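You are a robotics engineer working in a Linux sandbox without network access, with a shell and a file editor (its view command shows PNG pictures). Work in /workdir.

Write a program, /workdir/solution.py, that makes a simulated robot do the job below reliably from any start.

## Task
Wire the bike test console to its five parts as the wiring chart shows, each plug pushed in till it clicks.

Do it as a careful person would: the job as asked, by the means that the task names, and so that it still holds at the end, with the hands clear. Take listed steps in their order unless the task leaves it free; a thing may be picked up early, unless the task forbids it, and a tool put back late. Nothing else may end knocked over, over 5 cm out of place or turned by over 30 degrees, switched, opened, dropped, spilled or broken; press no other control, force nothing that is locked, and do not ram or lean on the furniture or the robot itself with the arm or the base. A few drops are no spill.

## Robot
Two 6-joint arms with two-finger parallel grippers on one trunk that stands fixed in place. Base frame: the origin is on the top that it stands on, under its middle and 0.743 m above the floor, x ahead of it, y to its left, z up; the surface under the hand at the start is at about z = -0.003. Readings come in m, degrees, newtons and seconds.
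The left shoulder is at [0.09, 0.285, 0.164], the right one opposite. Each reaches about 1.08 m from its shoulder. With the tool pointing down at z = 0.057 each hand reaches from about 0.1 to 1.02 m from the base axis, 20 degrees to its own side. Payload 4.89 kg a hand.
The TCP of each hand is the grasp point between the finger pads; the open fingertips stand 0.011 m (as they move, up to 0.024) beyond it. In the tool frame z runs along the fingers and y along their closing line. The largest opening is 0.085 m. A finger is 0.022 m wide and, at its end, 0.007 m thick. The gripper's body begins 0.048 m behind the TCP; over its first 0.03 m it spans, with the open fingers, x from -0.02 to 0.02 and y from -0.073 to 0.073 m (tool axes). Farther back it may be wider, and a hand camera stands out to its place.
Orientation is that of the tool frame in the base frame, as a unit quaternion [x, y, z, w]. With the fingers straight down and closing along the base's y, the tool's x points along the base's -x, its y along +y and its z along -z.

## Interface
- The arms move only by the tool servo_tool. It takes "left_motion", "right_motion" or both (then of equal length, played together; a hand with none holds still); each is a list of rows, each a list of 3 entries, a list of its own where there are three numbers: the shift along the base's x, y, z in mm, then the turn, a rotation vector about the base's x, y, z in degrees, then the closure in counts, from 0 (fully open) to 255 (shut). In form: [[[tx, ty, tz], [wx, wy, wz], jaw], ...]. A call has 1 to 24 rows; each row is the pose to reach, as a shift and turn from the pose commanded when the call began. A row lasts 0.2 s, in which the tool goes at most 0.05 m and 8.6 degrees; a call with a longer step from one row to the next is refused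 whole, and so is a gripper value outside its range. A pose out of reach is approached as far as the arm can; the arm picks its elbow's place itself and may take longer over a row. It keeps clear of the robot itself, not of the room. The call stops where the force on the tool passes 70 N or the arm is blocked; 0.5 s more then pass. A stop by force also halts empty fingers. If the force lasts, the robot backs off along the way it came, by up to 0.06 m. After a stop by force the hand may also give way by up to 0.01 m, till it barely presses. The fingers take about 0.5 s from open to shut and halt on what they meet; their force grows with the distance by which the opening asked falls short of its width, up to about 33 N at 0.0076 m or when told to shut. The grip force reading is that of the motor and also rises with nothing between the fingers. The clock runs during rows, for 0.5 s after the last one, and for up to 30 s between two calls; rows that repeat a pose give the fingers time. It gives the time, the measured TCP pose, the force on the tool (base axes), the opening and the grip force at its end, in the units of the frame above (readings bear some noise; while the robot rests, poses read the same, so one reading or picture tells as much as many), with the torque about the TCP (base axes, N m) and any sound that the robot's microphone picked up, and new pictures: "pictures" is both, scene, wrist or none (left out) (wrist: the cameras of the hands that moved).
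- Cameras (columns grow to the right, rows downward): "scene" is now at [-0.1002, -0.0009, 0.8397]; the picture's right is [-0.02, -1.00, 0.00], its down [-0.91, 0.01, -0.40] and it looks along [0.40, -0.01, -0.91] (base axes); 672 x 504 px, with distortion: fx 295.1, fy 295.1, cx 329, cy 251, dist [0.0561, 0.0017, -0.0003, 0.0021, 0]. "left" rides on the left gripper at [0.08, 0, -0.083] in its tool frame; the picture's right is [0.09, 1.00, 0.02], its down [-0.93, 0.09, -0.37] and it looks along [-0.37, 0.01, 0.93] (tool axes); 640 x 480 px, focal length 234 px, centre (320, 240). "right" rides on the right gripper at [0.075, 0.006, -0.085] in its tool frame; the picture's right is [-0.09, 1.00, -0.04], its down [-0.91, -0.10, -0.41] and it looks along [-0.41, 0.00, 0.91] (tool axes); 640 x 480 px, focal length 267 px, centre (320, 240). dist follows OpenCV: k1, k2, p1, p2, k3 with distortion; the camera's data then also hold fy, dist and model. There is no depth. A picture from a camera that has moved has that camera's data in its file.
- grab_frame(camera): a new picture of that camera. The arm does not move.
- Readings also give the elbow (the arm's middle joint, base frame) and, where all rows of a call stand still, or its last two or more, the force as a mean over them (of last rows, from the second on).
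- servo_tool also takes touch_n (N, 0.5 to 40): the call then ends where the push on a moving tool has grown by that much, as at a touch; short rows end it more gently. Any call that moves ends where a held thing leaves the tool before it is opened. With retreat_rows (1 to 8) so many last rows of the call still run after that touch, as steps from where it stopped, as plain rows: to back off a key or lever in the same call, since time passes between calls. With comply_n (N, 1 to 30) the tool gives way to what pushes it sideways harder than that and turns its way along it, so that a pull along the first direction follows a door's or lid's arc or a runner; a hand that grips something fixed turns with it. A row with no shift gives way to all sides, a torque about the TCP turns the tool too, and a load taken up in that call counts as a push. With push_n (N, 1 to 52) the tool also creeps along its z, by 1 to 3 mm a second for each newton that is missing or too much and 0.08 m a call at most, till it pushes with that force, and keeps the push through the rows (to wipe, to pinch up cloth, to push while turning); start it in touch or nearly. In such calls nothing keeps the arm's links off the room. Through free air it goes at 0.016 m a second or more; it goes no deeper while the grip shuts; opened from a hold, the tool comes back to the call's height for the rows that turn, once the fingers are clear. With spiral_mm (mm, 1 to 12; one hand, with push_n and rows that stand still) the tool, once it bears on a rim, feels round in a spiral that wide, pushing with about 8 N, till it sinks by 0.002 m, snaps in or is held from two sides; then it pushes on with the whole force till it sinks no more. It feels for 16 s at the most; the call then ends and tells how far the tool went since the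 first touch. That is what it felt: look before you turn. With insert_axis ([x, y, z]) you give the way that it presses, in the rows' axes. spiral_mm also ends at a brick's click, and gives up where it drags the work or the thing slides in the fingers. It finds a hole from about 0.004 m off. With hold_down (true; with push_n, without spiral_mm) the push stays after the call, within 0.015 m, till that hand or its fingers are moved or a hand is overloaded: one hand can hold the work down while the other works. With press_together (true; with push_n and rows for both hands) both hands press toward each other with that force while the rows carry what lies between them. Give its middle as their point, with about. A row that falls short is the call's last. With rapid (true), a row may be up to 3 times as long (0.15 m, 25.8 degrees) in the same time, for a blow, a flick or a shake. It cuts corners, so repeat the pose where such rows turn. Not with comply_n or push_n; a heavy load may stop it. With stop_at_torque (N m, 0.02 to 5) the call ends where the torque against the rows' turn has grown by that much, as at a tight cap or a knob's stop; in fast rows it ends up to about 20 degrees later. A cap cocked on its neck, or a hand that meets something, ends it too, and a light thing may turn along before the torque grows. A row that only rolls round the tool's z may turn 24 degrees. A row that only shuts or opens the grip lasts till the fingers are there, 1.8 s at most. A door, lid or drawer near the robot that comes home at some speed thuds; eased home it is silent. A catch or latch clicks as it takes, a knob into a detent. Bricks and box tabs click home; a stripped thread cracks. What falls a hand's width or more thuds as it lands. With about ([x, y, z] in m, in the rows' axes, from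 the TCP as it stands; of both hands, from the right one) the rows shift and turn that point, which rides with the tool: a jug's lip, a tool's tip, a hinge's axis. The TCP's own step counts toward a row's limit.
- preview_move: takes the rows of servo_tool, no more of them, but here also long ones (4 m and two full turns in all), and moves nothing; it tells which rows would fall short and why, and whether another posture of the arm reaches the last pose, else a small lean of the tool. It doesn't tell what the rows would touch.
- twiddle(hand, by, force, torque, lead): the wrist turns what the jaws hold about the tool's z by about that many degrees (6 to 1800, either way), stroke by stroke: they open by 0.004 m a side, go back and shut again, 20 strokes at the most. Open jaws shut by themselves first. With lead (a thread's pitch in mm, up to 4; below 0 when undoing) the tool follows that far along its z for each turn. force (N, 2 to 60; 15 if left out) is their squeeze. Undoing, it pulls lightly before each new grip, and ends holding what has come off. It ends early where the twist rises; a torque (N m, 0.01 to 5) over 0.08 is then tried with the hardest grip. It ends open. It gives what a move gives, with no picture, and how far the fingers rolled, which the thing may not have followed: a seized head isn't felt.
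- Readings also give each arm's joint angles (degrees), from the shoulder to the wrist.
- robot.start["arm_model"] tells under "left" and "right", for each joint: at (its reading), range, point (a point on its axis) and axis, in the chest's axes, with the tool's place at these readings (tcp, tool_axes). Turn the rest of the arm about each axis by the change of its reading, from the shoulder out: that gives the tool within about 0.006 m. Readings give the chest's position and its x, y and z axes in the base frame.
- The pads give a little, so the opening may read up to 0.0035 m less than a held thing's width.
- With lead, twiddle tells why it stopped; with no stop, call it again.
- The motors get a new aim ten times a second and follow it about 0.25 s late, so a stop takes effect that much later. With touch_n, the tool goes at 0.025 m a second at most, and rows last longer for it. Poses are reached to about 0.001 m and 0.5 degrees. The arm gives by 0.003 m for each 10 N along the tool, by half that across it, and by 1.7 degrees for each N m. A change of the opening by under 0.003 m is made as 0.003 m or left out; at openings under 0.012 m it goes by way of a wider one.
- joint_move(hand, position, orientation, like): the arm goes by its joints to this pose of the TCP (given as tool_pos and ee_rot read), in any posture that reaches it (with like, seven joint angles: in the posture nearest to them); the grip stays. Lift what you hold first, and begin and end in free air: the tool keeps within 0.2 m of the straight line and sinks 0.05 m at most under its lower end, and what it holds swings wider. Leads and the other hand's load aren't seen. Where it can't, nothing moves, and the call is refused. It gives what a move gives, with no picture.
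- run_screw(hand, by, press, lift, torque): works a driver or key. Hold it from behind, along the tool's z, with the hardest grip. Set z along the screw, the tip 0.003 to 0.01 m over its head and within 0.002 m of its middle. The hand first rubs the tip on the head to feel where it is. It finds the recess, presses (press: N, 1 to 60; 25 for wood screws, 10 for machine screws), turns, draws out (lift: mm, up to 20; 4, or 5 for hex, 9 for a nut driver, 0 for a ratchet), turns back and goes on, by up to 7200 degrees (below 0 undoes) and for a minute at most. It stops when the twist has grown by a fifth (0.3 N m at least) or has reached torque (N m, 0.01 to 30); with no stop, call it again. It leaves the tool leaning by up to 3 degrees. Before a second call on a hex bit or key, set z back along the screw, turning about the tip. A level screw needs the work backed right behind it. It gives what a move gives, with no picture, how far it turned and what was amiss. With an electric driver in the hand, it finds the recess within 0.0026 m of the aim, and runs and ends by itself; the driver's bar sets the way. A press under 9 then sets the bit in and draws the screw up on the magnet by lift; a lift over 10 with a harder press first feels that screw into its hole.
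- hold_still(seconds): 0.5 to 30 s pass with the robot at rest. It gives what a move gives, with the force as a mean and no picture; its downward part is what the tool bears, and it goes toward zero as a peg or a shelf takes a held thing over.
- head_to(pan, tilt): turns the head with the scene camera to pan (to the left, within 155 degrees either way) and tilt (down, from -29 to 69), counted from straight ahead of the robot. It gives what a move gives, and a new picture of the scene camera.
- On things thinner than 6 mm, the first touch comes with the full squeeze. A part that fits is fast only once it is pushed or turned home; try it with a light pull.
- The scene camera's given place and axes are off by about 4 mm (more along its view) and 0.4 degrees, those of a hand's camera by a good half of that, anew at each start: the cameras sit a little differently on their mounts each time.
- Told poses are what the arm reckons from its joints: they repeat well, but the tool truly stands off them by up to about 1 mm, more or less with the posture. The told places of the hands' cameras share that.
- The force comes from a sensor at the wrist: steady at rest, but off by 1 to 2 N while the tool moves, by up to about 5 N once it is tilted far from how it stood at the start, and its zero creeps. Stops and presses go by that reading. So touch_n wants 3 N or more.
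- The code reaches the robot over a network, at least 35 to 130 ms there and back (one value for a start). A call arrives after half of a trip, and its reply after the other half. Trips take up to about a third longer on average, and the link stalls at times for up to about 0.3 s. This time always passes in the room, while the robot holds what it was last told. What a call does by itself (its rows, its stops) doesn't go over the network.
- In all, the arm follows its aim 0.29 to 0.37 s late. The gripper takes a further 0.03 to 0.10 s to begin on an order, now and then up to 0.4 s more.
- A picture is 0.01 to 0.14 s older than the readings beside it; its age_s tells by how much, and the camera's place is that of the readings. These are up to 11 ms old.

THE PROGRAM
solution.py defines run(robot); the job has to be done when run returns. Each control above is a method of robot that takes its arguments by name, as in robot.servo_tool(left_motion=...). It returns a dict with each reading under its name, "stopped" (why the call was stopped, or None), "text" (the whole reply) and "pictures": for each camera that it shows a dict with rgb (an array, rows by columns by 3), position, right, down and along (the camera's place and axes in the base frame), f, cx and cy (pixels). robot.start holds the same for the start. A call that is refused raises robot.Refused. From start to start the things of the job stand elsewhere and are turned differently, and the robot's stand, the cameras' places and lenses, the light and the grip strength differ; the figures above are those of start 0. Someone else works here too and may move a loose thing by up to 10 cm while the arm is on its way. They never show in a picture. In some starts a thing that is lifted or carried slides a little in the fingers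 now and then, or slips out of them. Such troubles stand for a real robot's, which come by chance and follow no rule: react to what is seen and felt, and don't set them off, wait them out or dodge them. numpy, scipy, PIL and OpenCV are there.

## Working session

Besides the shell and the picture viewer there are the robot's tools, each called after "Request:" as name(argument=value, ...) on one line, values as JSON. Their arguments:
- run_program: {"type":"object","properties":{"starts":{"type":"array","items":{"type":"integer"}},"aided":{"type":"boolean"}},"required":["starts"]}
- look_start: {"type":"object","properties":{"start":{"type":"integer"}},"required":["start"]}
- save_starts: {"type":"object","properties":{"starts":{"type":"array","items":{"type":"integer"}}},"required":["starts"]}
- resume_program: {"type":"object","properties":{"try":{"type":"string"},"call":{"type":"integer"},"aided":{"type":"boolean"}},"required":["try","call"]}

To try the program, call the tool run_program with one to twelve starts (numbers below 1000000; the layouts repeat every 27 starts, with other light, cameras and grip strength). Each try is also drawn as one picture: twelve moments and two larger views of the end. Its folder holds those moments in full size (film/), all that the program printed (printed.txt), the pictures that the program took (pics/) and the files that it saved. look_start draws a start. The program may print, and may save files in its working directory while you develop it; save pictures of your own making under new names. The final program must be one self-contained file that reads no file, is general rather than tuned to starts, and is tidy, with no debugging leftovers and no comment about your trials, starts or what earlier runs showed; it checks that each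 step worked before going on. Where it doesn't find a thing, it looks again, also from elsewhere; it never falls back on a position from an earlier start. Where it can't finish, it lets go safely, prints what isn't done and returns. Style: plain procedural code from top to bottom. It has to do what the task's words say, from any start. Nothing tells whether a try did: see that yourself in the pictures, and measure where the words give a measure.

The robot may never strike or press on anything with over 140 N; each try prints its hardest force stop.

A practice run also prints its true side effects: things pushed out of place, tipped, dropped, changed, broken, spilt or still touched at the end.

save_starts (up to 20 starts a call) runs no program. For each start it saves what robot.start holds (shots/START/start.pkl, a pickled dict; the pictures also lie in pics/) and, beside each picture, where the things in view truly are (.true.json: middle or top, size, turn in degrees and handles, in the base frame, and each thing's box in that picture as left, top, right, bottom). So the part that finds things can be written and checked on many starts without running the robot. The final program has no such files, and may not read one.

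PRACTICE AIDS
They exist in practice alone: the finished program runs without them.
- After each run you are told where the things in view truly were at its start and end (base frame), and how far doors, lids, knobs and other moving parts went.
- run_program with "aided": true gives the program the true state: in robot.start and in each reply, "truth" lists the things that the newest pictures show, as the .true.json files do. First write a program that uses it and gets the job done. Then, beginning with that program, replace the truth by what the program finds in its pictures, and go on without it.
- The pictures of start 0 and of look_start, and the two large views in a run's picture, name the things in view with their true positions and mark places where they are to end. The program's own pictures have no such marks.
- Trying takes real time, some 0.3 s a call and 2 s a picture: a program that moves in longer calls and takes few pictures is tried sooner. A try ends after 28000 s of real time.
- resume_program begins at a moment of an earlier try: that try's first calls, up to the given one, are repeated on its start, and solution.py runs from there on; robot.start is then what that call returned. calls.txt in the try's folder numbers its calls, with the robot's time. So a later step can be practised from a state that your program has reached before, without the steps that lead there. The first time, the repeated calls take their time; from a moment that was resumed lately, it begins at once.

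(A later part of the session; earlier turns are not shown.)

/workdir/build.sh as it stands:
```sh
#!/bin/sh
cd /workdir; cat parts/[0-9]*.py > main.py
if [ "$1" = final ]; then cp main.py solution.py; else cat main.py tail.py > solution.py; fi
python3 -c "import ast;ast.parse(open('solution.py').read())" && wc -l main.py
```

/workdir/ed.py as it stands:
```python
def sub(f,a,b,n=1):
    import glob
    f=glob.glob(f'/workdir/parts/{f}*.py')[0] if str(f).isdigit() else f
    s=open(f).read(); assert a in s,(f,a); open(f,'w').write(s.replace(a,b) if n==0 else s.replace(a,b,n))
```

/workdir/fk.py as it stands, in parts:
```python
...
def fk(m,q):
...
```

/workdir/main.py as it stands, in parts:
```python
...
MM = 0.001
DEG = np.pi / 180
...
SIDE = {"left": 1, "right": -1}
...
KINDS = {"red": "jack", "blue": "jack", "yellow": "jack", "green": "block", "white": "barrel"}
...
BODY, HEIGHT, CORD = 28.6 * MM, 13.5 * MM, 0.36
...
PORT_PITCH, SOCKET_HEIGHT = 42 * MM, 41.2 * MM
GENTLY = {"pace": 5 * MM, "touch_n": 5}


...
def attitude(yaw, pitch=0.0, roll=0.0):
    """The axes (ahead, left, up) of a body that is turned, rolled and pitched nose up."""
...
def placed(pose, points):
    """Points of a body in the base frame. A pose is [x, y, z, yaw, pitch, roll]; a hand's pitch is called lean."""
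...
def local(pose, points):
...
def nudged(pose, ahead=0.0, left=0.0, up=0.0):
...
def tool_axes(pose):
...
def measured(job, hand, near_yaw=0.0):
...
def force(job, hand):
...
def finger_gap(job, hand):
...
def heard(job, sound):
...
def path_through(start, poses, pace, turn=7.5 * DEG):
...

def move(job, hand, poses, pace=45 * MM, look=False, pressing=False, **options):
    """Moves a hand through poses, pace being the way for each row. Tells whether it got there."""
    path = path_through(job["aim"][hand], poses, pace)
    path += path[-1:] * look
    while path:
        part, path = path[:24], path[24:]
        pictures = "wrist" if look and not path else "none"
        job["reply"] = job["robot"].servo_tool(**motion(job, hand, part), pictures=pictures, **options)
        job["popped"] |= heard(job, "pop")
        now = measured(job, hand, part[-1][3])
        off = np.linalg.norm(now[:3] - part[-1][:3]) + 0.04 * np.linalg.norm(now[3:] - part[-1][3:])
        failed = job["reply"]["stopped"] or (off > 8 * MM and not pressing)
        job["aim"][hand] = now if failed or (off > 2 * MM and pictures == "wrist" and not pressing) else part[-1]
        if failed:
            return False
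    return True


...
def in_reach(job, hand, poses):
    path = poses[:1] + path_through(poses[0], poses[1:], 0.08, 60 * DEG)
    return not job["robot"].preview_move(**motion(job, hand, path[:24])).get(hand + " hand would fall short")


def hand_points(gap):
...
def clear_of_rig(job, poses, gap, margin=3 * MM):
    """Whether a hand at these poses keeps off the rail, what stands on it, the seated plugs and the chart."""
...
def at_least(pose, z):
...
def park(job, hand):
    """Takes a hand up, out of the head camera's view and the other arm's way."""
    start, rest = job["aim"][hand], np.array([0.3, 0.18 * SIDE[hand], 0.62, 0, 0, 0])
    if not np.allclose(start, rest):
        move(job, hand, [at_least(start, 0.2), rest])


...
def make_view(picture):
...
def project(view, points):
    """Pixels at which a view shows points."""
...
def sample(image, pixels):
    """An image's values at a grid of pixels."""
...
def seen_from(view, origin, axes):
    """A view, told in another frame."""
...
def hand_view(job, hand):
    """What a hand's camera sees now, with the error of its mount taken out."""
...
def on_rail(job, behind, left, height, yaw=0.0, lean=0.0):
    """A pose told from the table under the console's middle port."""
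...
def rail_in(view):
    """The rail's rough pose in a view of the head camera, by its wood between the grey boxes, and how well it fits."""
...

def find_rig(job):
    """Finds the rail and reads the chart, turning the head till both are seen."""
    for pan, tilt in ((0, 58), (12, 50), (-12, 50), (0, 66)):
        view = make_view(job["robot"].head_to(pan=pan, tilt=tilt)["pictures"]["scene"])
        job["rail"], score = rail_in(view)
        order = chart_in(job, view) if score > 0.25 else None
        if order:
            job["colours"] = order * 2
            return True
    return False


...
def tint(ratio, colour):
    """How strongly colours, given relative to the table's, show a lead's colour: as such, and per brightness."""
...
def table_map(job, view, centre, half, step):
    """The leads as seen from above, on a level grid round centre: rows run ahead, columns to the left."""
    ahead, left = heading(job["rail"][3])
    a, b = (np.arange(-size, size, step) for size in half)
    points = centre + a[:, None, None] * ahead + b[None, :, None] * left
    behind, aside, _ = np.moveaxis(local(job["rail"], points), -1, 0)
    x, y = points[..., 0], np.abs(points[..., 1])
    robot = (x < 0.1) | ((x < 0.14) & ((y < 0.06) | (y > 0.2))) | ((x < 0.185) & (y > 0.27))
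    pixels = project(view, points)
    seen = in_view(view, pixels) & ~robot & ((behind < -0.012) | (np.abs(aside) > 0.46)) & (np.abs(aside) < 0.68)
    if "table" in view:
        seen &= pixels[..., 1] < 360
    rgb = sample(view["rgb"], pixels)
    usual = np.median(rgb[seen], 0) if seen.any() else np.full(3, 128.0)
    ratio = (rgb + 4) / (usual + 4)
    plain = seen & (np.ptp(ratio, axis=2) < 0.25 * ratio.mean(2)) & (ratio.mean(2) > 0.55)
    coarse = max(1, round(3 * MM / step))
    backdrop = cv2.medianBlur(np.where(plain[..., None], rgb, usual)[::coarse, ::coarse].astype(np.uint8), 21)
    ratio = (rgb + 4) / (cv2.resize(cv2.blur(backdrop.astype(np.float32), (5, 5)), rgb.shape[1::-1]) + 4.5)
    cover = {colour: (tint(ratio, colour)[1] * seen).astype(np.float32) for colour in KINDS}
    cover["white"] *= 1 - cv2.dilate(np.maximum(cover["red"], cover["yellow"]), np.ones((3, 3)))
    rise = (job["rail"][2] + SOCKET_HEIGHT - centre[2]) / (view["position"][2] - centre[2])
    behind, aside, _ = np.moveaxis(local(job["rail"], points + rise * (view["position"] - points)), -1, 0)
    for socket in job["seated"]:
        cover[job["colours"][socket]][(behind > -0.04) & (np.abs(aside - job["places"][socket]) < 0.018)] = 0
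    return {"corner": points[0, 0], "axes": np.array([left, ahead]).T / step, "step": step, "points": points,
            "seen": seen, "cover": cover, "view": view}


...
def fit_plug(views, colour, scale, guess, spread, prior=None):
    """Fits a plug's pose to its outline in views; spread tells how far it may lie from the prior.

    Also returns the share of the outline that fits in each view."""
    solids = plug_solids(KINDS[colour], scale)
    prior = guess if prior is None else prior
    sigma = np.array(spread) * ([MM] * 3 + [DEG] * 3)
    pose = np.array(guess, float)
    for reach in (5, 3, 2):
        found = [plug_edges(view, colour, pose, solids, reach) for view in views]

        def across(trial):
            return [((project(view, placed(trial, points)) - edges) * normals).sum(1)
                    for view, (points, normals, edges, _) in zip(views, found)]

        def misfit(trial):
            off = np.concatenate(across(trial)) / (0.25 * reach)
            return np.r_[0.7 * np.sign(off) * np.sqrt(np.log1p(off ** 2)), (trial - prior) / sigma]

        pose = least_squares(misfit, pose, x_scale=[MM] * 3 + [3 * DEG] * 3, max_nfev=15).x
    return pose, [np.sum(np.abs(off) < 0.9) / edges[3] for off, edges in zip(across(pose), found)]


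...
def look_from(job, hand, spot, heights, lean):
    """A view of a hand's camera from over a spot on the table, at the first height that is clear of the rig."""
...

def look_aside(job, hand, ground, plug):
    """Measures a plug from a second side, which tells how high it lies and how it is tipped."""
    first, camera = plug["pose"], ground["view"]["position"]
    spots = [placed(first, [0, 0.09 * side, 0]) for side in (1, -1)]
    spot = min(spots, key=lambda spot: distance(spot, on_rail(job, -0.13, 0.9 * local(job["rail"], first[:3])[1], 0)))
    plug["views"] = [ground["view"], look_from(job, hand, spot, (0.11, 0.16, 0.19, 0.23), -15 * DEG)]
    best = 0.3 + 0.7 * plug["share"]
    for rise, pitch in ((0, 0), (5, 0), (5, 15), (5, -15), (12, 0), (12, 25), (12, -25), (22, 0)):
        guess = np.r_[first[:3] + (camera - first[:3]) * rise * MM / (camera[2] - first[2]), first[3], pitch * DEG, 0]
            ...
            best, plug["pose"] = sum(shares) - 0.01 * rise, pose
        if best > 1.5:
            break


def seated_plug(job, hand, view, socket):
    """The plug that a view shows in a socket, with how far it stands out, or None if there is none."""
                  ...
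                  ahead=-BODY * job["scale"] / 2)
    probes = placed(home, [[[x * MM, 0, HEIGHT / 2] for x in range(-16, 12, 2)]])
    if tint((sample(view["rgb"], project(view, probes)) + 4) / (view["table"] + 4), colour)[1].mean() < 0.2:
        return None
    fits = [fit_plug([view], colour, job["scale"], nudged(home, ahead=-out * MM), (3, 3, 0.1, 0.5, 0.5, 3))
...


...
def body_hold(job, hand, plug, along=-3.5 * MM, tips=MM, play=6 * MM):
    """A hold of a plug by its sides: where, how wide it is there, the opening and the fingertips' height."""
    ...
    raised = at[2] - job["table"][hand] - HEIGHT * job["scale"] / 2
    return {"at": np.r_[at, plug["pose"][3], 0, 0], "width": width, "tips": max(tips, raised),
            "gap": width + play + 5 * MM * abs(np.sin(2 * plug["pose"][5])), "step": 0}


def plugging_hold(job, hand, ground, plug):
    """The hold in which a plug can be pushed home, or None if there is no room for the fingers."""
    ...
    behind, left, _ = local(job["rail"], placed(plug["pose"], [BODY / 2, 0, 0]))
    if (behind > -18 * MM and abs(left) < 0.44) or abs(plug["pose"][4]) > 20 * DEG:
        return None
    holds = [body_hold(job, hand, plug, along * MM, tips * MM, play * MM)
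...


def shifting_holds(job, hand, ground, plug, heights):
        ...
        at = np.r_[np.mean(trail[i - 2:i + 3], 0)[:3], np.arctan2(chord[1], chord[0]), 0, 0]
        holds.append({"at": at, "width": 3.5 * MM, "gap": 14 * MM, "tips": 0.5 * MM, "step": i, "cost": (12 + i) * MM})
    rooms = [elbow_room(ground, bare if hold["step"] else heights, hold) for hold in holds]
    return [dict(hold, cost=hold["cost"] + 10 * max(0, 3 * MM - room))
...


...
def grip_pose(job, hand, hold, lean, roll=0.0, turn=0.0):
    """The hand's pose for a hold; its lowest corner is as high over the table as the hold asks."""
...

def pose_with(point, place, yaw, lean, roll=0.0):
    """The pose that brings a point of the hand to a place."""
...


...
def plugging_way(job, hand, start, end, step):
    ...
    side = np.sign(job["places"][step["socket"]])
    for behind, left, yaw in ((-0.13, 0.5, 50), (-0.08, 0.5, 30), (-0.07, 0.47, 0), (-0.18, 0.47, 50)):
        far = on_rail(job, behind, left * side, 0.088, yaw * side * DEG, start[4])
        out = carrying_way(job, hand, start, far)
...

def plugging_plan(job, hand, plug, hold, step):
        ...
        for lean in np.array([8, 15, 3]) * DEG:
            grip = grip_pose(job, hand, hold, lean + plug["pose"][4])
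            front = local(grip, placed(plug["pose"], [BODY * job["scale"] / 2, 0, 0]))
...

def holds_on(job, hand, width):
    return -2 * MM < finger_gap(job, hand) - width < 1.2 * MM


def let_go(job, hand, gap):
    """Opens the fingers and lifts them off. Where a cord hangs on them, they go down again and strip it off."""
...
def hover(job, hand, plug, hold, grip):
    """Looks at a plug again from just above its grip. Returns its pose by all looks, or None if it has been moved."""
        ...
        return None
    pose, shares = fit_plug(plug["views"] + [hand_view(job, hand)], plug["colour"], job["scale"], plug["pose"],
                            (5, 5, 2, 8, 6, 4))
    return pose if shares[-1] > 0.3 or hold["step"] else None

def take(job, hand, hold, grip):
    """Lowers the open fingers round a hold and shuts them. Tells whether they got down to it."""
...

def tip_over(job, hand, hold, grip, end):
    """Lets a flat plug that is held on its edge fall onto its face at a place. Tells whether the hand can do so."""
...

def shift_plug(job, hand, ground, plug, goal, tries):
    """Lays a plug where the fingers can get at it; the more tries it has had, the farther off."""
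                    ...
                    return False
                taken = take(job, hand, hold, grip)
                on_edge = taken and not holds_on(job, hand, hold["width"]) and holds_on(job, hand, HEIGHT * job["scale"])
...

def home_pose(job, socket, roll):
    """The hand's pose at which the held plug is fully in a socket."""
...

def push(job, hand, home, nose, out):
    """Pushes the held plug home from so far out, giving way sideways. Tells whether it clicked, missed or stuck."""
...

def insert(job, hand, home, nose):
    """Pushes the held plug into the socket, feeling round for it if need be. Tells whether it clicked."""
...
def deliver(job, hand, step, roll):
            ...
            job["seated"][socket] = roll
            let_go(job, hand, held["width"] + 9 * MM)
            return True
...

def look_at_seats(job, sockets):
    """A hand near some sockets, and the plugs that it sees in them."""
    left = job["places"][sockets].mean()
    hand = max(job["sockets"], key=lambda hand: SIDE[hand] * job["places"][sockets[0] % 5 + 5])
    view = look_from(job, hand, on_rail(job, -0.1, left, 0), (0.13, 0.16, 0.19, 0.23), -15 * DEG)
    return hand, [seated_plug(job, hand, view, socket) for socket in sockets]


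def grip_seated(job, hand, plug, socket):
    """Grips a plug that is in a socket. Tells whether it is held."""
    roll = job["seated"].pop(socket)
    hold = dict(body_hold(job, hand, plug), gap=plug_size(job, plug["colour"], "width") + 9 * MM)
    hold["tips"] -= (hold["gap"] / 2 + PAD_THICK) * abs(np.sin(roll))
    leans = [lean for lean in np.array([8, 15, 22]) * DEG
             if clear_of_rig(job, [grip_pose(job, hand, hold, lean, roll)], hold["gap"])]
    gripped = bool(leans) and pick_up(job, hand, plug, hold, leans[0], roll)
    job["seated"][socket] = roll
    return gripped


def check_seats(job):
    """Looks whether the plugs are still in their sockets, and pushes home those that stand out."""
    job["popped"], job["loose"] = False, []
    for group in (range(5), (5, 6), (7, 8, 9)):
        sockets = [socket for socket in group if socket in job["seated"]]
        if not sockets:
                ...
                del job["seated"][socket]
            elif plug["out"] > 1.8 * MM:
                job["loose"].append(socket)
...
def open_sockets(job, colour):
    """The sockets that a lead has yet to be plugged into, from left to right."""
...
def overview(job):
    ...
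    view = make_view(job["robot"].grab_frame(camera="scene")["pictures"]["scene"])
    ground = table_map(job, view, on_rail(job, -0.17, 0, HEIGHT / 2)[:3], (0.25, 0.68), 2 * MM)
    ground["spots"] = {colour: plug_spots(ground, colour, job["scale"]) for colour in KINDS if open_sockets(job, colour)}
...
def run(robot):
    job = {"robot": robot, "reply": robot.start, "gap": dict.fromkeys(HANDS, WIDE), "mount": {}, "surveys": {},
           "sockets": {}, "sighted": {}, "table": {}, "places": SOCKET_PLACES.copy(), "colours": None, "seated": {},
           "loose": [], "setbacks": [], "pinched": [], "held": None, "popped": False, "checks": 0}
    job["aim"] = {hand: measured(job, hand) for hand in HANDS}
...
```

View /workdir/view/a.png

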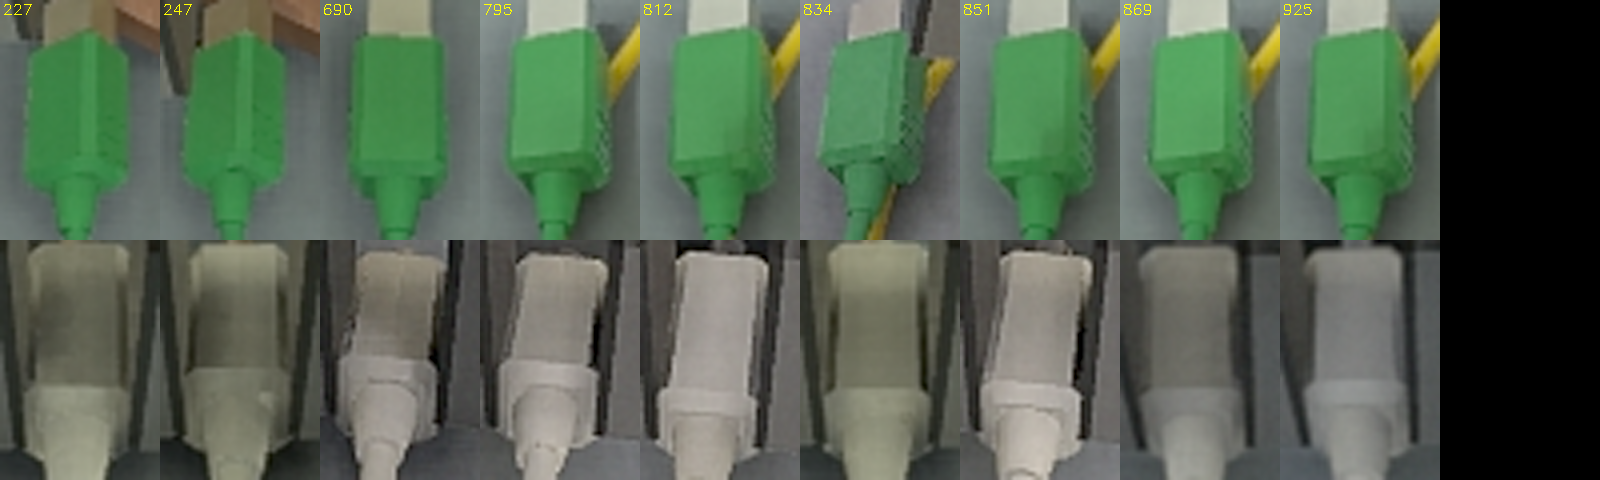

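```bash
cd /workdir && python3 - <<'E'
from ed import sub
sub(10,'''def move(job, hand, poses''','''def arm_joints(job, hand, path):
    """Where the elbow and the three wrist joints stand as a hand goes along a path from where it is."""
    model = job["robot"].start["arm_model"][hand]
    angles, places = (np.array(job["reply"][hand + "_joint angles"]) - model["at"]) * DEG, []
    for pose in np.repeat(path, 3, axis=0):
        turn, shift, points, axes = np.eye(3), np.array(job["robot"].start["chest position"]), [], []
        turns = Rotation.from_rotvec(angles[:, None] * model["axis"]).as_matrix()
        for joint_turn, point, axis in zip(turns, model["point"], model["axis"]):
            points.append(turn @ point + shift)
            axes.append(turn @ axis)
            turn = turn @ joint_turn
            shift = points[-1] - turn @ point
        tcp = turn @ model["tcp"] + shift
        askew = Rotation.from_matrix(tool_axes(pose) @ model["tool_axes"] @ turn.T).as_rotvec()
        change = np.linalg.lstsq(np.c_[np.cross(axes, tcp - points), axes].T, np.r_[pose[:3] - tcp, askew], 0.01)[0]
        angles += np.clip(change, -0.5, 0.5)
        places.append(points[3:])
    return np.array(places[2::3])


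def arm_room(job, hand, path):
    """For each pose of a path, how much room the arm has to the side walls, the chart, the rig and the table."""
    if not job["walls"]:
        return np.ones(len(path))
    behind, left, height = np.moveaxis(local(job["rail"], arm_joints(job, hand, path)), -1, 0)
    walls = np.minimum(job["walls"][0] - left, job["walls"][1] + left) - [0.05, 0.06, 0.06, 0.1]
    chart = np.max([0.01 + 0.4 * height - behind, np.abs(left) - 0.35, height - 0.48], 0)
    rig = np.maximum(-0.045 - behind, height - 0.23) + [0, 0, 0, 1]
    return np.min([walls, chart, rig, 0.2 - behind, height - 0.08], (0, 2))


def move(job, hand, poses''')
sub(10,'''    path += path[-1:] * look
''','''    room = arm_room(job, hand, [job["aim"][hand]] + path)
    free = np.argmin(np.r_[room[1:] > min(-0.01, room[0] - 0.002), False])
    whole, path = free == len(path), path[:free] or [job["aim"][hand]]
    path += path[-1:] * look
''')
sub(10,'''        if failed:
            return False
    return True
''','''        if failed:
            return False
    return whole
''')
sub(10,'''    path = poses[:1] + path_through(poses[0], poses[1:], 0.08, 60 * DEG)
''','''    path = poses[:1] + path_through(poses[0], poses[1:], 0.08, 60 * DEG)
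    if arm_room(job, hand, path_through(job["aim"][hand], poses[:1], 0.15, 40 * DEG) + path)[-len(path):].min() < 0:
        return False
''')
sub(10,'''    if not np.allclose(start, rest):
        move(job, hand, [at_least(start, 0.2), rest])
''','''    for ahead, height in ((0.36, 0.25), (0.42, 0.35), (0.3, 0.2)):
        start = job["aim"][hand]
        across = [np.array([ahead, 0.08 * SIDE[hand], max(height, start[2]), 0, 0, 0])] * int(start[1] * SIDE[hand] < 0)
        if np.allclose(start, rest) or move(job, hand, [at_least(start, height - 0.05), *across, rest]):
            return
''')
sub(10,'''    start, rest = job["aim"][hand], np.array([0.3, 0.18 * SIDE[hand], 0.62, 0, 0, 0])
''','''    rest = np.array([0.3, 0.18 * SIDE[hand], 0.62, 0, 0, 0])
''')
sub(30,'''def find_rig(job):
    """Finds the rail and reads the chart, turning the head till both are seen."""
''','''def wall_in(job, view, side):
    """How far from the console the table ends at a side wall."""
    behind, aside = np.meshgrid(np.arange(0.0, 0.2, 0.01), np.arange(0.52, 0.9, 5 * MM), indexing="ij")
    points = placed(job["rail"], np.stack([behind, side * aside, 0 * aside], -1))
    level = np.log(sample(view["rgb"], project(view, points)) + 8)
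    warmth = np.median(level[..., 0] - level[..., 2], 0)
    return aside[0, np.argmax(warmth > (warmth[:10].mean() + warmth[-10:].mean()) / 2)]


def find_rig(job):
    """Finds the rail and the walls and reads the chart, turning the head till they are seen."""
''')
sub(30,'''            job["colours"] = order * 2
''','''            job["colours"], job["walls"] = order * 2, [wall_in(job, view, side) for side in (1, -1)]
''')
sub(70,'"colours": None, "seated": {},','"colours": None, "walls": [],\n           "seated": {},')
sub(70,'"seated": {},\n           "loose"','"seated": {}, "loose"')
sub(40,'((behind < -0.012) | (np.abs(aside) > 0.46)) & (np.abs(aside) < 0.68)','(behind < -0.012) & (np.abs(aside) < 0.58)')
sub(40,'(behind > -0.04) &','(behind > -0.048) &')
sub(70,'(0.25, 0.68), 2 * MM)','(0.25, 0.6), 2 * MM)')
sub(41,'''    return pose, [np.sum(np.abs(off) < 0.9) / edges[3] for off, edges in zip(across(pose), found)]
''','''    return pose, [np.clip(1.4 - np.abs(off), 0, 1).sum() / edges[3] for off, edges in zip(across(pose), found)]


def fit_lying(job, hand, views, colour, guess):
    """Fits a plug that may lie tipped or rolled. It is taken to lie flat unless the views clearly show otherwise."""
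    period = np.pi if KINDS[colour] == "block" else np.pi / 2
    rolls = np.array([0, 30, -30, 90] if KINDS[colour] == "block" else [0, 28, -28]) * DEG
    fits = [fit_plug(views, colour, job["scale"], np.r_[guess[:5], roll], (5, 5, 2, 8, 6, 20)) for roll in rolls]
    pose, shares = max(fits, key=lambda fit: sum(fit[1]) - 0.08 * abs(np.sin(fit[0][5])))
    raised = pose[2] - job["table"][hand] - HEIGHT * job["scale"] / 2
    pose[5] = (pose[5] + period / 2) % period - period / 2
    pose[4:] *= (np.abs(pose[4:]) > [4.5 * DEG, 9 * DEG]) & (raised > 0)
    return pose, shares
''')
sub(42,'''        if best > 1.5:
            break
''','''        if best > 1.5:
            break
    plug["pose"], _ = fit_lying(job, hand, plug["views"], plug["colour"], plug["pose"])
''')
sub(42,'''    if tint((sample(view["rgb"], project(view, probes)) + 4) / (view["table"] + 4), colour)[1].mean() < 0.2:
''','''    if tint((sample(view["rgb"], project(view, probes)) + 4) / (view["table"] + 4), colour)[1].mean() < 0.25:
''')
sub(42,'range(-16, 12, 2)','range(-12, 12, 2)')
sub(50,'''"tips": max(tips, raised),
            "gap": width + play + 5 * MM * abs(np.sin(2 * plug["pose"][5])), "step": 0}''','''"tips": max(tips, raised - 6 * MM),
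            "gap": width + play + 4 * MM * abs(np.sin(2 * plug["pose"][5])), "step": 0}''')
sub(50,'''    if (behind > -18 * MM and abs(left) < 0.44) or abs(plug["pose"][4]) > 20 * DEG:
''','''    if (behind > -18 * MM and abs(left) < 0.44) or abs(plug["pose"][4]) > 20 * DEG or abs(cant(plug)) > 35 * DEG:
''')
sub(50,'''def plugging_hold(''','''def cant(plug):
    """How far a plug with a flat nose lies rolled off its face; round noses go in any way up."""
    return plug["pose"][5] * (KINDS[plug["colour"]] == "block")


def plugging_hold(''')
sub(50,'''"tips": 0.5 * MM, "step": i, "cost": (12 + i) * MM})''','''"tips": 0.5 * MM, "step": i,
                      "cost": (12 + i) * MM + 0.1 * abs(cant(plug))})''')
sub(50,'''def pose_with(''','''def plugging_grip(job, hand, plug, hold, lean):
    """The hand's pose for a hold on a plug, at a lean to it and square to the sides of a flat-nosed one."""
    return grip_pose(job, hand, hold, lean + plug["pose"][4], np.clip(cant(plug), -25 * DEG, 25 * DEG) + hold["roll"])


def pose_with(''')
sub(50,'"step": 0}','"step": 0, "roll": 0.0}')
sub(50,'grip = grip_pose(job, hand, hold, lean + plug["pose"][4])','grip = plugging_grip(job, hand, plug, hold, lean)')
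sub(50,'''    for behind, left, yaw in ((-0.13, 0.5, 50), (-0.08, 0.5, 30), (-0.07, 0.47, 0), (-0.18, 0.47, 50)):
''','''    for behind, left, yaw in ((-0.13, 0.48, 50), (-0.08, 0.46, 40), (-0.13, 0.43, 50), (-0.08, 0.41, 30)):
''')
sub(60,'''def holds_on(job, hand, width):
    return -2 * MM < finger_gap(job, hand) - width < 1.2 * MM
''','''def holds_on(job, hand, width, squarely=False):
    """Whether the fingers have a thing of a width between them; unless squarely, also from corner to corner."""
    return 0.8 * width - 1.5 * MM < finger_gap(job, hand) < 1.35 * width + MM and not (
        squarely and abs(finger_gap(job, hand) - width) > 1.3 * MM)
''')
sub(60,'''    pose, shares = fit_plug(plug["views"] + [hand_view(job, hand)], plug["colour"], job["scale"], plug["pose"],
                            (5, 5, 2, 8, 6, 4))
''','''    pose, shares = fit_lying(job, hand, plug["views"] + [hand_view(job, hand)], plug["colour"], plug["pose"])
''')
s=open('parts/60_act.py').read()
a=s.index('def tip_over'); b=s.index('def shift_plug')
s=s[:a]+'''def tipping_way(job, hand, plug, grip, end):
    """A way that rolls a flat-nosed plug onto its face just over the table, or None."""
    point, angle = local(grip, plug["pose"][:3]), np.clip(-1.5 * cant(plug), -52 * DEG, 52 * DEG)
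    rolls = np.array([1, -1]) * angle * (-1) ** len(job["pinched"]) if abs(cant(plug)) > 70 * DEG else [angle]
    for roll in rolls:
        place = np.r_[placed(end, point)[:2], job["table"][hand] + 0.009 + 0.017 * roll ** 2]
        tipped = pose_with(point, place, end[3], end[4], roll * np.sign(np.cos(grip[3] - plug["pose"][3])))
        way = [nudged(grip, up=0.03), nudged(tipped, up=0.02), tipped]
        if clear_of_rig(job, way, 0.03) and in_reach(job, hand, way):
            return way
    return None


'''+s[b:]
a=s.index('                taken = take(job'); b=s.index('def home_pose')
s=s[:a]+'''                if cant(plug) and not hold["step"]:
                    way = tipping_way(job, hand, plug, grip, end) or way
                moved = take(job, hand, hold, grip) and holds_on(job, hand, hold["width"]) and move(job, hand, way, **GENTLY)
                let_go(job, hand, hold["gap"] + 4 * MM)
                return moved
    return False


def in_hand(job, hand, guess):
    """How the held plug seems to sit in the fingers, told from how it was taken, and how well that fits."""
    held, pose = job["held"], measured(job, hand)
    axes = attitude(*pose[3:]) @ attitude(0, -held["lean"])
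    view = dict(seen_from(hand_view(job, hand), placed(pose, held["middle"]), axes), table=held["table"])
    if held["colour"] == "white":
        shaded = sample(view["rgb"], project(view, [[[x * MM, 0, 0] for x in range(-14, 10, 2)]]))
        view["table"] = np.median(shaded, (0, 1)) / [2.3, 2.0, 1.7]
    askew = np.interp(finger_gap(job, hand) / held["width"], [1.05, 1.2, 1.3], [0, 22 * DEG, 45 * DEG])
    fits = []
    for sunk, pitch in ((0, 0), (3, 0), (0, 12), (0, -12)):
        for roll in {askew, -askew}:
            start = np.r_[guess[:5] + [0, 0, -sunk * MM, 0, pitch * DEG], roll]
            fits.append(fit_plug([view], held["colour"], job["scale"], start, (1, 0.4, 1.5, 0.7, 4, 1 + 10 * askew),
                                 np.r_[np.zeros(5), roll]))
        seat, (share,) = max(fits, key=lambda fit: fit[1])
        if share > 0.6:
            break
    return seat, share


def pick_up(job, hand, plug, hold, lean):
    """Grips a plug by its sides, with the hand at a lean to it. Tells whether it sits right in the fingers."""
    pose = hover(job, hand, plug, hold, plugging_grip(job, hand, plug, hold, lean))
    if pose is None:
        return False
    hold = dict(hold, at=np.r_[placed(pose, local(plug["pose"], hold["at"][:3])), pose[3], 0, 0])
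    grip, squarely = plugging_grip(job, hand, dict(plug, pose=pose), hold, lean), KINDS[plug["colour"]] == "block"
    if take(job, hand, hold, grip) and holds_on(job, hand, hold["width"], squarely):
        job["held"] = dict(hold, hand=hand, colour=plug["colour"], lean=lean, table=plug["views"][0]["table"],
                           middle=local(measured(job, hand), pose[:3]) * [1, 0, 1], slip=np.zeros(6))
        job["held"]["seat"], share = in_hand(job, hand, np.zeros(6))
        if share > 0.2 and np.abs(job["held"]["seat"][:3]).max() < 3.5 * MM:
            return True
    let_go(job, hand, hold["gap"])
    return False


def still_held(job, hand):
    """Measures how far the plug has slid in the fingers. Tells whether it is still fit to be pushed home."""
    held = job["held"]
    seat, share = in_hand(job, hand, held["seat"])
    slip = (seat - held["seat"]) * [1, 0, 1, 0, 1, 0]
    if abs(slip[0] + slip[2]) > 1.5 * MM or abs(slip[4]) > 6 * DEG:
        held["slip"] = slip
    return holds_on(job, hand, held["width"]) and share > 0.2 and np.abs(slip[:3]).max() < 4.5 * MM


'''+s[b:]
a=s.index('def push('); b=s.index('def insert')
s=s[:a]+'''def wiggle(job, hand):
    """Rocks a plug that binds in its socket, keeping up the push. Tells whether it clicked."""
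    aim, held = job["aim"][hand], job["held"]
    mouth = held["middle"] + attitude(0, -held["lean"]) @ [BODY / 2 + 4 * MM, 0, 0]
    lag = np.r_[measured(job, hand)[:3] - aim[:3], 0, 0, 0]
    for yaw, lean in np.array([(0, 5), (0, -5), (3, 0), (-3, 0), (0, 0)]) * DEG:
        rocked = pose_with(mouth, placed(aim, mouth), aim[3] + yaw, aim[4] + lean, aim[5])
        if clear_of_rig(job, [rocked + lag], held["width"], 0) or not (yaw or lean):
            move(job, hand, [rocked], pressing=True)
            if heard(job, CLICK):
                return True
    return False


def push(job, hand, home, nose, out):
    """Pushes the held plug home from so far out, giving way sideways. Tells whether it clicked, missed or stuck."""
    axes, unloaded = attitude(home[3]), force(job, hand)
    aim, clicked, binding = nudged(home, ahead=2.5 * MM - out), False, 27
    for _ in range(18):
        move(job, hand, [aim], pace=2.6 * MM, pressing=True)
        load = (force(job, hand) - unloaded) @ axes
        short = (home[:3] - measured(job, hand)[:3]) @ axes[:, 0]
        if clicked and (-load[0] > 22 or (-load[0] > 12 and short < MM)):
            break
        clicked = clicked or heard(job, CLICK)
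        if not clicked and short > nose - 2.2 * MM and -load[0] > 11:
            return "missed"
        if -load[0] > 50 or short < -4 * MM or job["reply"]["stopped"]:
            break
        if not clicked and -load[0] > binding:
            clicked, binding = wiggle(job, hand), binding + 12
        aim = nudged(job["aim"][hand], 2.5 * MM, *np.clip(load[1:] / 5, -1, 1) * MM)
    move(job, hand, [np.r_[measured(job, hand)[:3], job["aim"][hand][3:]]], pace=5 * MM, pressing=True)
    return "clicked" if clicked else "stuck"


'''+s[b:]
a=s.index('def look_at_seats'); b=s.index('def check_seats')
s=s[:a]+'''def look_at_seats(job, sockets):
    """A hand near some sockets, and the plugs that it sees in them; it looks again at any that don't seem home."""
    hand = max(job["sockets"], key=lambda hand: SIDE[hand] * job["places"][sockets[0] % 5 + 5])
    heights = (0.14, 0.17, 0.2, 0.23)
    view = look_from(job, hand, on_rail(job, -0.05, job["places"][sockets].mean(), 0), heights, -15 * DEG)
    plugs = [seated_plug(job, hand, view, socket) for socket in sockets]
    for i, socket in enumerate(sockets):
        for behind in (-0.09, -0.03):
            if plugs[i] is None or plugs[i]["out"] > PROUD:
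                view = look_from(job, hand, on_rail(job, behind, job["places"][socket], 0), heights, -15 * DEG)
                plugs[i] = seated_plug(job, hand, view, socket) or plugs[i]
    return hand, plugs


def grip_seated(job, hand, plug, socket):
    """Grips a plug that is in a socket. Tells whether it is held."""
    hold = dict(body_hold(job, hand, plug, play=9 * MM), roll=job["seated"].pop(socket))
    leans = [lean for lean in np.array([8, 15, 22]) * DEG
             if clear_of_rig(job, [plugging_grip(job, hand, plug, hold, lean)], hold["gap"])]
    gripped = bool(leans) and pick_up(job, hand, plug, hold, leans[0])
    job["seated"][socket] = hold["roll"]
    return gripped


'''+s[b:]
s=s.replace('plug["out"] > 1.8 * MM','plug["out"] > PROUD').replace('let_go(job, hand, held["width"] + 9 * MM)','let_go(job, hand, finger_gap(job, hand) + 9 * MM)')
open('parts/60_act.py','w').write(s)
sub(10,'GENTLY = {"pace": 5 * MM, "touch_n": 5}\n','''PROUD = 2 * MM
CLICK = "snap|click"

# Moves with a lead in the hand are slow and end at a light tug
GENTLY = {"pace": 5 * MM, "touch_n": 5}
''')
sub(70,'''    look_aside(job, hand, ground, plug)
''','''    look_aside(job, hand, ground, plug)
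    for socket in open_sockets(job, colour):
        if np.linalg.norm(placed(plug["pose"], [BODY / 2 + 4 * MM, 0, 0]) - job["sockets"][hand][socket]) < 9 * MM:
            job["seated"][socket], job["popped"] = 0.0, True
            return True
''')
E
./build.sh; cat > t22.py <<'E'
import pickle,time
from fk import fk
exec(open('main.py').read())
np.set_printoptions(precision=3,suppress=True,linewidth=200)
st,log=pickle.load(open('runs/012_start4/log.pkl','rb'))
class R: start=st
job={'robot':R,'reply':log[226][2],'rail':np.array([0.452,-0.038,0,13.5*DEG,0,0]),'walls':[0.68,0.68]}
a=measured(job,'right'); b=measured({'reply':log[239][2]},'right'); path=path_through(a,[b],0.045); t=time.time()
print(arm_joints(job,'right',path)[-1]-fk(st['arm_model']['right'],log[239][2]['right_joint angles'])[3:7],time.time()-t); print(arm_room(job,'right',path))
for s,j,l in pickle.load(open('view/jobs7.pkl','rb')):
    v=make_view(l[0][2]['pictures']['scene']); j['rail']=rail_in(v)[0]; print(s,[round(wall_in(j,v,k),3) for k in (1,-1)])
V,H=pickle.load(open('view/fits12.pkl','rb'))
for run,n,views,colour,scale,pose,t in V:
    views=[dict(v,rgb=v['rgb'].astype(np.float32)) for v in views]
    p,sh=fit_lying({'scale':scale,'table':{'h':-0.0015 if run[-1]=='4' else -0.006}},'h',views,colour,pose)
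    if p[4:].any() or np.ptp(t['foot_top_z'])>0.0155: print(run[-1],n,colour,np.round(p[4:]/DEG),np.round(sh,2),round(np.ptp(t['foot_top_z']),3),t['tilt'])
o=[]
for run,n,v,colour,scale,r in H:
    if colour=='white':
        v=dict(v,rgb=v['rgb'].astype(np.float32)); v['table']=np.median(sample(v["rgb"], project(v, [[[x * MM, 0, 0] for x in range(-14, 10, 2)]])),(0,1))/[2.3,2,1.7]
        p,(sh,)=fit_plug([v],colour,scale,np.zeros(6),(1,0.4,1.5,0.7,4,1)); o.append(f'{n}:{p[0]*1e3:.1f},{p[2]*1e3:.1f},{p[4]/DEG:.0f},{sh:.2f}')
print(*o)
E
python3 t22.py
```

```text
1408 main.py
[[-0.     0.     0.   ]
 [-0.     0.     0.001]
 [-0.     0.     0.001]
 [-0.     0.     0.001]] 0.009493589401245117
[ 0.107  0.112  0.116  0.121  0.121  0.115  0.109  0.103  0.097  0.09   0.084  0.078  0.072  0.066  0.061  0.076  0.095  0.056  0.014 -0.032]
0 [np.float64(0.675), np.float64(0.68)]
1 [np.float64(0.685), np.float64(0.675)]
4 [np.float64(0.69), np.float64(0.67)]
5 [np.float64(0.675), np.float64(0.675)]
8 [np.float64(0.68), np.float64(0.68)]
10 [np.float64(0.68), np.float64(0.685)]
4 133 yellow [-6. -0.] [0.99 0.95 0.95] 0.013 90
4 227 green [ -6. -43.] [0.99 1.   0.97] 0.022 88
4 247 green [ -0. -45.] [0.99 0.99 0.95] 0.022 88
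4 795 green [ -7. -14.] [0.92 0.91 0.77] 0.02 86
4 812 green [ -7. -14.] [0.86 0.91 0.78] 0.02 86
4 834 green [ -0. -12.] [0.99 0.81 0.57] 0.02 86
4 851 green [ -8. -13.] [0.95 0.91 0.75] 0.02 86
4 869 green [ -7. -13.] [0.92 0.9  0.72] 0.02 86
4 925 green [ -7. -14.] [0.93 0.91 0.81] 0.02 86
1 268 green [-5.  0.] [1.   0.99 0.98] 0.014 90
1 411 green [-0. -0.] [0.99 0.98 0.38] 0.016 88
64:0.5,0.1,-1,0.49 83:0.7,0.8,-1,0.60 101:0.7,0.6,0,0.60 119:0.7,0.9,-1,0.66 338:1.5,0.4,-4,0.34 383:1.5,0.2,-4,0.37 386:1.5,-0.2,-5,0.44 515:0.3,-0.5,2,0.37 519:0.6,-1.0,2,0.36 560:0.1,0.6,2,0.55 578:0.4,0.7,-1,0.51 662:0.7,-0.1,1,0.37 665:0.9,-0.6,0,0.44 62:0.8,-0.3,2,0.42 67:0.4,-0.2,1,0.46 94:0.5,-0.1,1,0.48 97:0.6,-0.6,0,0.54
```

```bash
cd /workdir && ls && wc -l parts/*.py && cat build.sh tail.py brief.sh
```

```text
base0.py
brief.sh
build.sh
calls.py
collect.py
crop.py
dev.py
ed.py
exp.py
fk.py
main.py
mont.py
parts
pics
pics.py
replay.py
runs
scenes.py
scenesb.py
scenesw.py
shots
solution.py
src
start0
t1.py
t10.py
t11.py
t12.py
t13.py
t14.py
t15.py
t16.py
t17.py
t18.py
t19.py
t2.py
t20.py
t21.py
t22.py
t3.py
t4.py
t5.py
t6.py
t7.py
t8.py
t9.py
tail.py
view
  230 parts/10_geom.py
  114 parts/20_cam.py
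  158 parts/30_rig.py
   76 parts/40_map.py
   85 parts/41_fit.py
   87 parts/42_find.py
  200 parts/50_plan.py
  281 parts/60_act.py
  177 parts/70_run.py
 1408 total
#!/bin/sh
cd /workdir; cat parts/[0-9]*.py > main.py
if [ "$1" = final ]; then cp main.py solution.py; else cat main.py tail.py > solution.py; fi
python3 -c "import ast;ast.parse(open('solution.py').read())" && wc -l main.py


# ==== development harness ====
import pickle as _pk, traceback as _tb, time as _tm
np.set_printoptions(precision=1, suppress=True, linewidth=200, floatmode="fixed")
_LOG, _OUT, _J = [], [], {}
def _say(*a):
    r = _J.get("job", {}).get("reply", {})
    _OUT.append(f"[{len(_LOG)} t{r.get('clock', 0):.0f}] " + " ".join(str(x) for x in a))
    if _J.get("echo"): print(_OUT[-1])
class _Rec:
    def __init__(s, robot): s.r = robot; s.start = robot.start; s.Refused = robot.Refused
    def __getattr__(s, name):
        def call(**kw):
            r = getattr(s.r, name)(**kw)
            q = dict(r); q["pictures"] = {c: dict(p, rgb=cv2.imencode(".png", np.asarray(p["rgb"], np.uint8))[1]) for c, p in (r.get("pictures") or {}).items()}
            _LOG.append((name, kw, q))
            if r.get("truth") and r.get("pictures"): _J["truth"] = r["truth"]
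            heard = re.findall(r"heard:.*", r.get("text", ""))
            if r.get("stopped") or [h for h in heard if "snap" not in h]: _say("  !!", name, str(r.get("stopped"))[:150], heard)
            return r
        return call
def _rl(job, p): return np.r_[local(job["rail"], p[:3]) / MM, wrap(p[3] - job["rail"][3]) / DEG, np.array(p[4:]) / DEG]
def _sp(p): return np.r_[p[:3] / MM, p[3:] / DEG]
def _terr(job, colour, p):
    T = [t for t in _J.get("truth", []) if t["name"] == colour + " plug"]
    if not T or p is None: return ""
    c = placed(p, [plug_size(job, colour, "nose") / 2, 0, 0]); t = min(T, key=lambda t: np.linalg.norm(c - t["centre"]))
    return f"err {(c - t['centre']) @ attitude(p[3]) / MM} tilt {t.get('tilt')}"
def _wrap(name, after):
    if name not in globals(): return
    f = globals()[name]
    def g(*a, **k):
        if isinstance(a[0], dict) and "robot" in a[0]: _J["job"] = a[0]
        n = len(_LOG); r = f(*a, **k); _J["n0"] = n
        try: after(r, *a, **k)
        except Exception as e: _say("harness", name, repr(e))
        return r
    globals()[name] = g
def _push(r, job, hand, home, nose, *a):
    A = attitude(home[3]); s = ""
    for n, kw, q in _LOG[_J["n0"]:]:
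        d = (np.array(q[hand + "_tool_pos"]) - home[:3]) @ A / MM; F = np.array(q[hand + "_contact_force"]) @ A
        s += f" {d[0]:.1f}/{-F[0]:.0f}" + ("*" if "snap" in q["text"] else "")
    _say("    push", r, s, "side", d[1:], F[1:])
def _held(r, job, hand, *a):
    pose = measured(job, hand); s = ""; held = job["held"]
    S = job["sockets"][hand]; i = np.linalg.norm(S - pose[:3], axis=1).argmin()
    h = hole_in(hand_view(job, hand), S[i], job["rail"][3], SOCKET_KINDS[i], 3 * MM)
    if h is not None: s = f"hole {((h - S[i]) @ attitude(job['rail'][3]) / MM)[1:]}"
    p = np.r_[placed(pose, held["middle"]), pose[3], pose[4] - held["lean"], pose[5]]
    _say("    held", r, _sp(held["seat"])[[0, 2, 4]], "->", _sp(_J["ih"][0])[[0, 2, 4]], round(_J["ih"][1], 2), "SLIP" * bool(held["slip"].any()), _terr(job, held["colour"], p), s)
def _ip(job, p): return np.round(_rl(job, p)[[0, 1, 3]]).astype(int).tolist()
def _zpr(job, h, p): return np.r_[(p[2] - job["table"][h]) / MM, p[4:] / DEG]
_wrap("fit_plug", lambda r, *a, **k: _J.update(share=r[1]))
_wrap("in_hand", lambda r, *a, **k: _J.update(ih=r))
_wrap("rail_in", lambda r, *a: _say("rail", _sp(r[0]), round(float(r[1]), 2)))
_wrap("chart_in", lambda r, *a: r is None and _say("chart", r))
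_wrap("mount_error", lambda r, *a: _say("mount", _sp(r[0]), round(r[1], 2)))
_wrap("fit_sockets", lambda r, job, h: _say("sockets", h, r, _sp(job["rail"])[:4], round(job.get("scale", 0), 3), job["sighted"].get(h)))
_wrap("pick_hand", lambda r, job, s: _say("NEXT", s["colour"], _ip(job, s["pose"]), "->", s["socket"], r, "DRAW" * bool(s["draw"]), round(float(s["cost"]), 1)))
_wrap("look_down", lambda r, job, h, p: _say("  look", [(q["colour"][0], *_ip(job, q["pose"]), round(float(q["share"]), 2)) for q in r["plugs"] if distance(q["pose"], p) < 0.05]))
_wrap("plugging_hold", lambda r, job, h, g, plug: r is None and _say("  no room", _zpr(job, h, plug["pose"])))
_wrap("hover", lambda r, job, h, plug, hold, grip: _say("    hover", None if r is None else _zpr(job, h, r), np.round(_J["share"], 2).tolist(), _terr(job, plug["colour"], r)))
_wrap("take", lambda r, job, h, hold, grip: _say("    take", r, "lean", round(grip[4] / DEG), "step", hold["step"], "w/gap/tips", np.array([hold["width"], hold["gap"], hold["tips"]]) / MM, "read", round(finger_gap(job, h) / MM, 1)))
_wrap("pick_up", lambda r, job, *a: r or _say("    pick_up failed", _J.get("ih") and (_sp(_J["ih"][0]), _J["ih"][1])))
_wrap("still_held", _held)
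_wrap("push", _push)
_wrap("shift_plug", lambda r, job, h, g, plug, goal, tries: _say("  SHIFT", r, "goal" * (goal is not None), "to", _ip(job, job["aim"][h])))
_wrap("tip_over", lambda r, *a: _say("  TIP", r))
_wrap("redo_lead", lambda r, job, c: _say("REDO", c))
_wrap("deliver", lambda r, *a: _say("  PLUG", r))
_wrap("look_at_seats", lambda r, job, ss: _say("seats", r[0], {s: p and round(float(p["out"]) / MM, 1) for s, p in zip(ss, r[1])}))
_run = run
def run(robot):
    try: _run(_Rec(robot))
    except Exception: _say(_tb.format_exc()); print("CRASH", _tb.format_exc()[-300:])
    if _J.get("echo") is None:
        open("trace.txt", "w").write("\n".join(_OUT) + "\n")
        _pk.dump(({k: v for k, v in robot.start.items() if k != "pictures"}, _LOG), open("log.pkl", "wb"))
#!/bin/sh
# condensed trace: brief.sh run [maxlines]
grep -E "NEXT|!!|no room|SHIFT|PLUG False|failed|REDO|seats|TIP|SLIP|missed|stuck|hover None|take False|held False|Error|harness|sockets .* False|chart" runs/$1/trace.txt | sed 's/servo_tool //; s/the force on the tool changed by as much as was asked.*/touch/' | cut -c1-150 | head -${2:-40}
```

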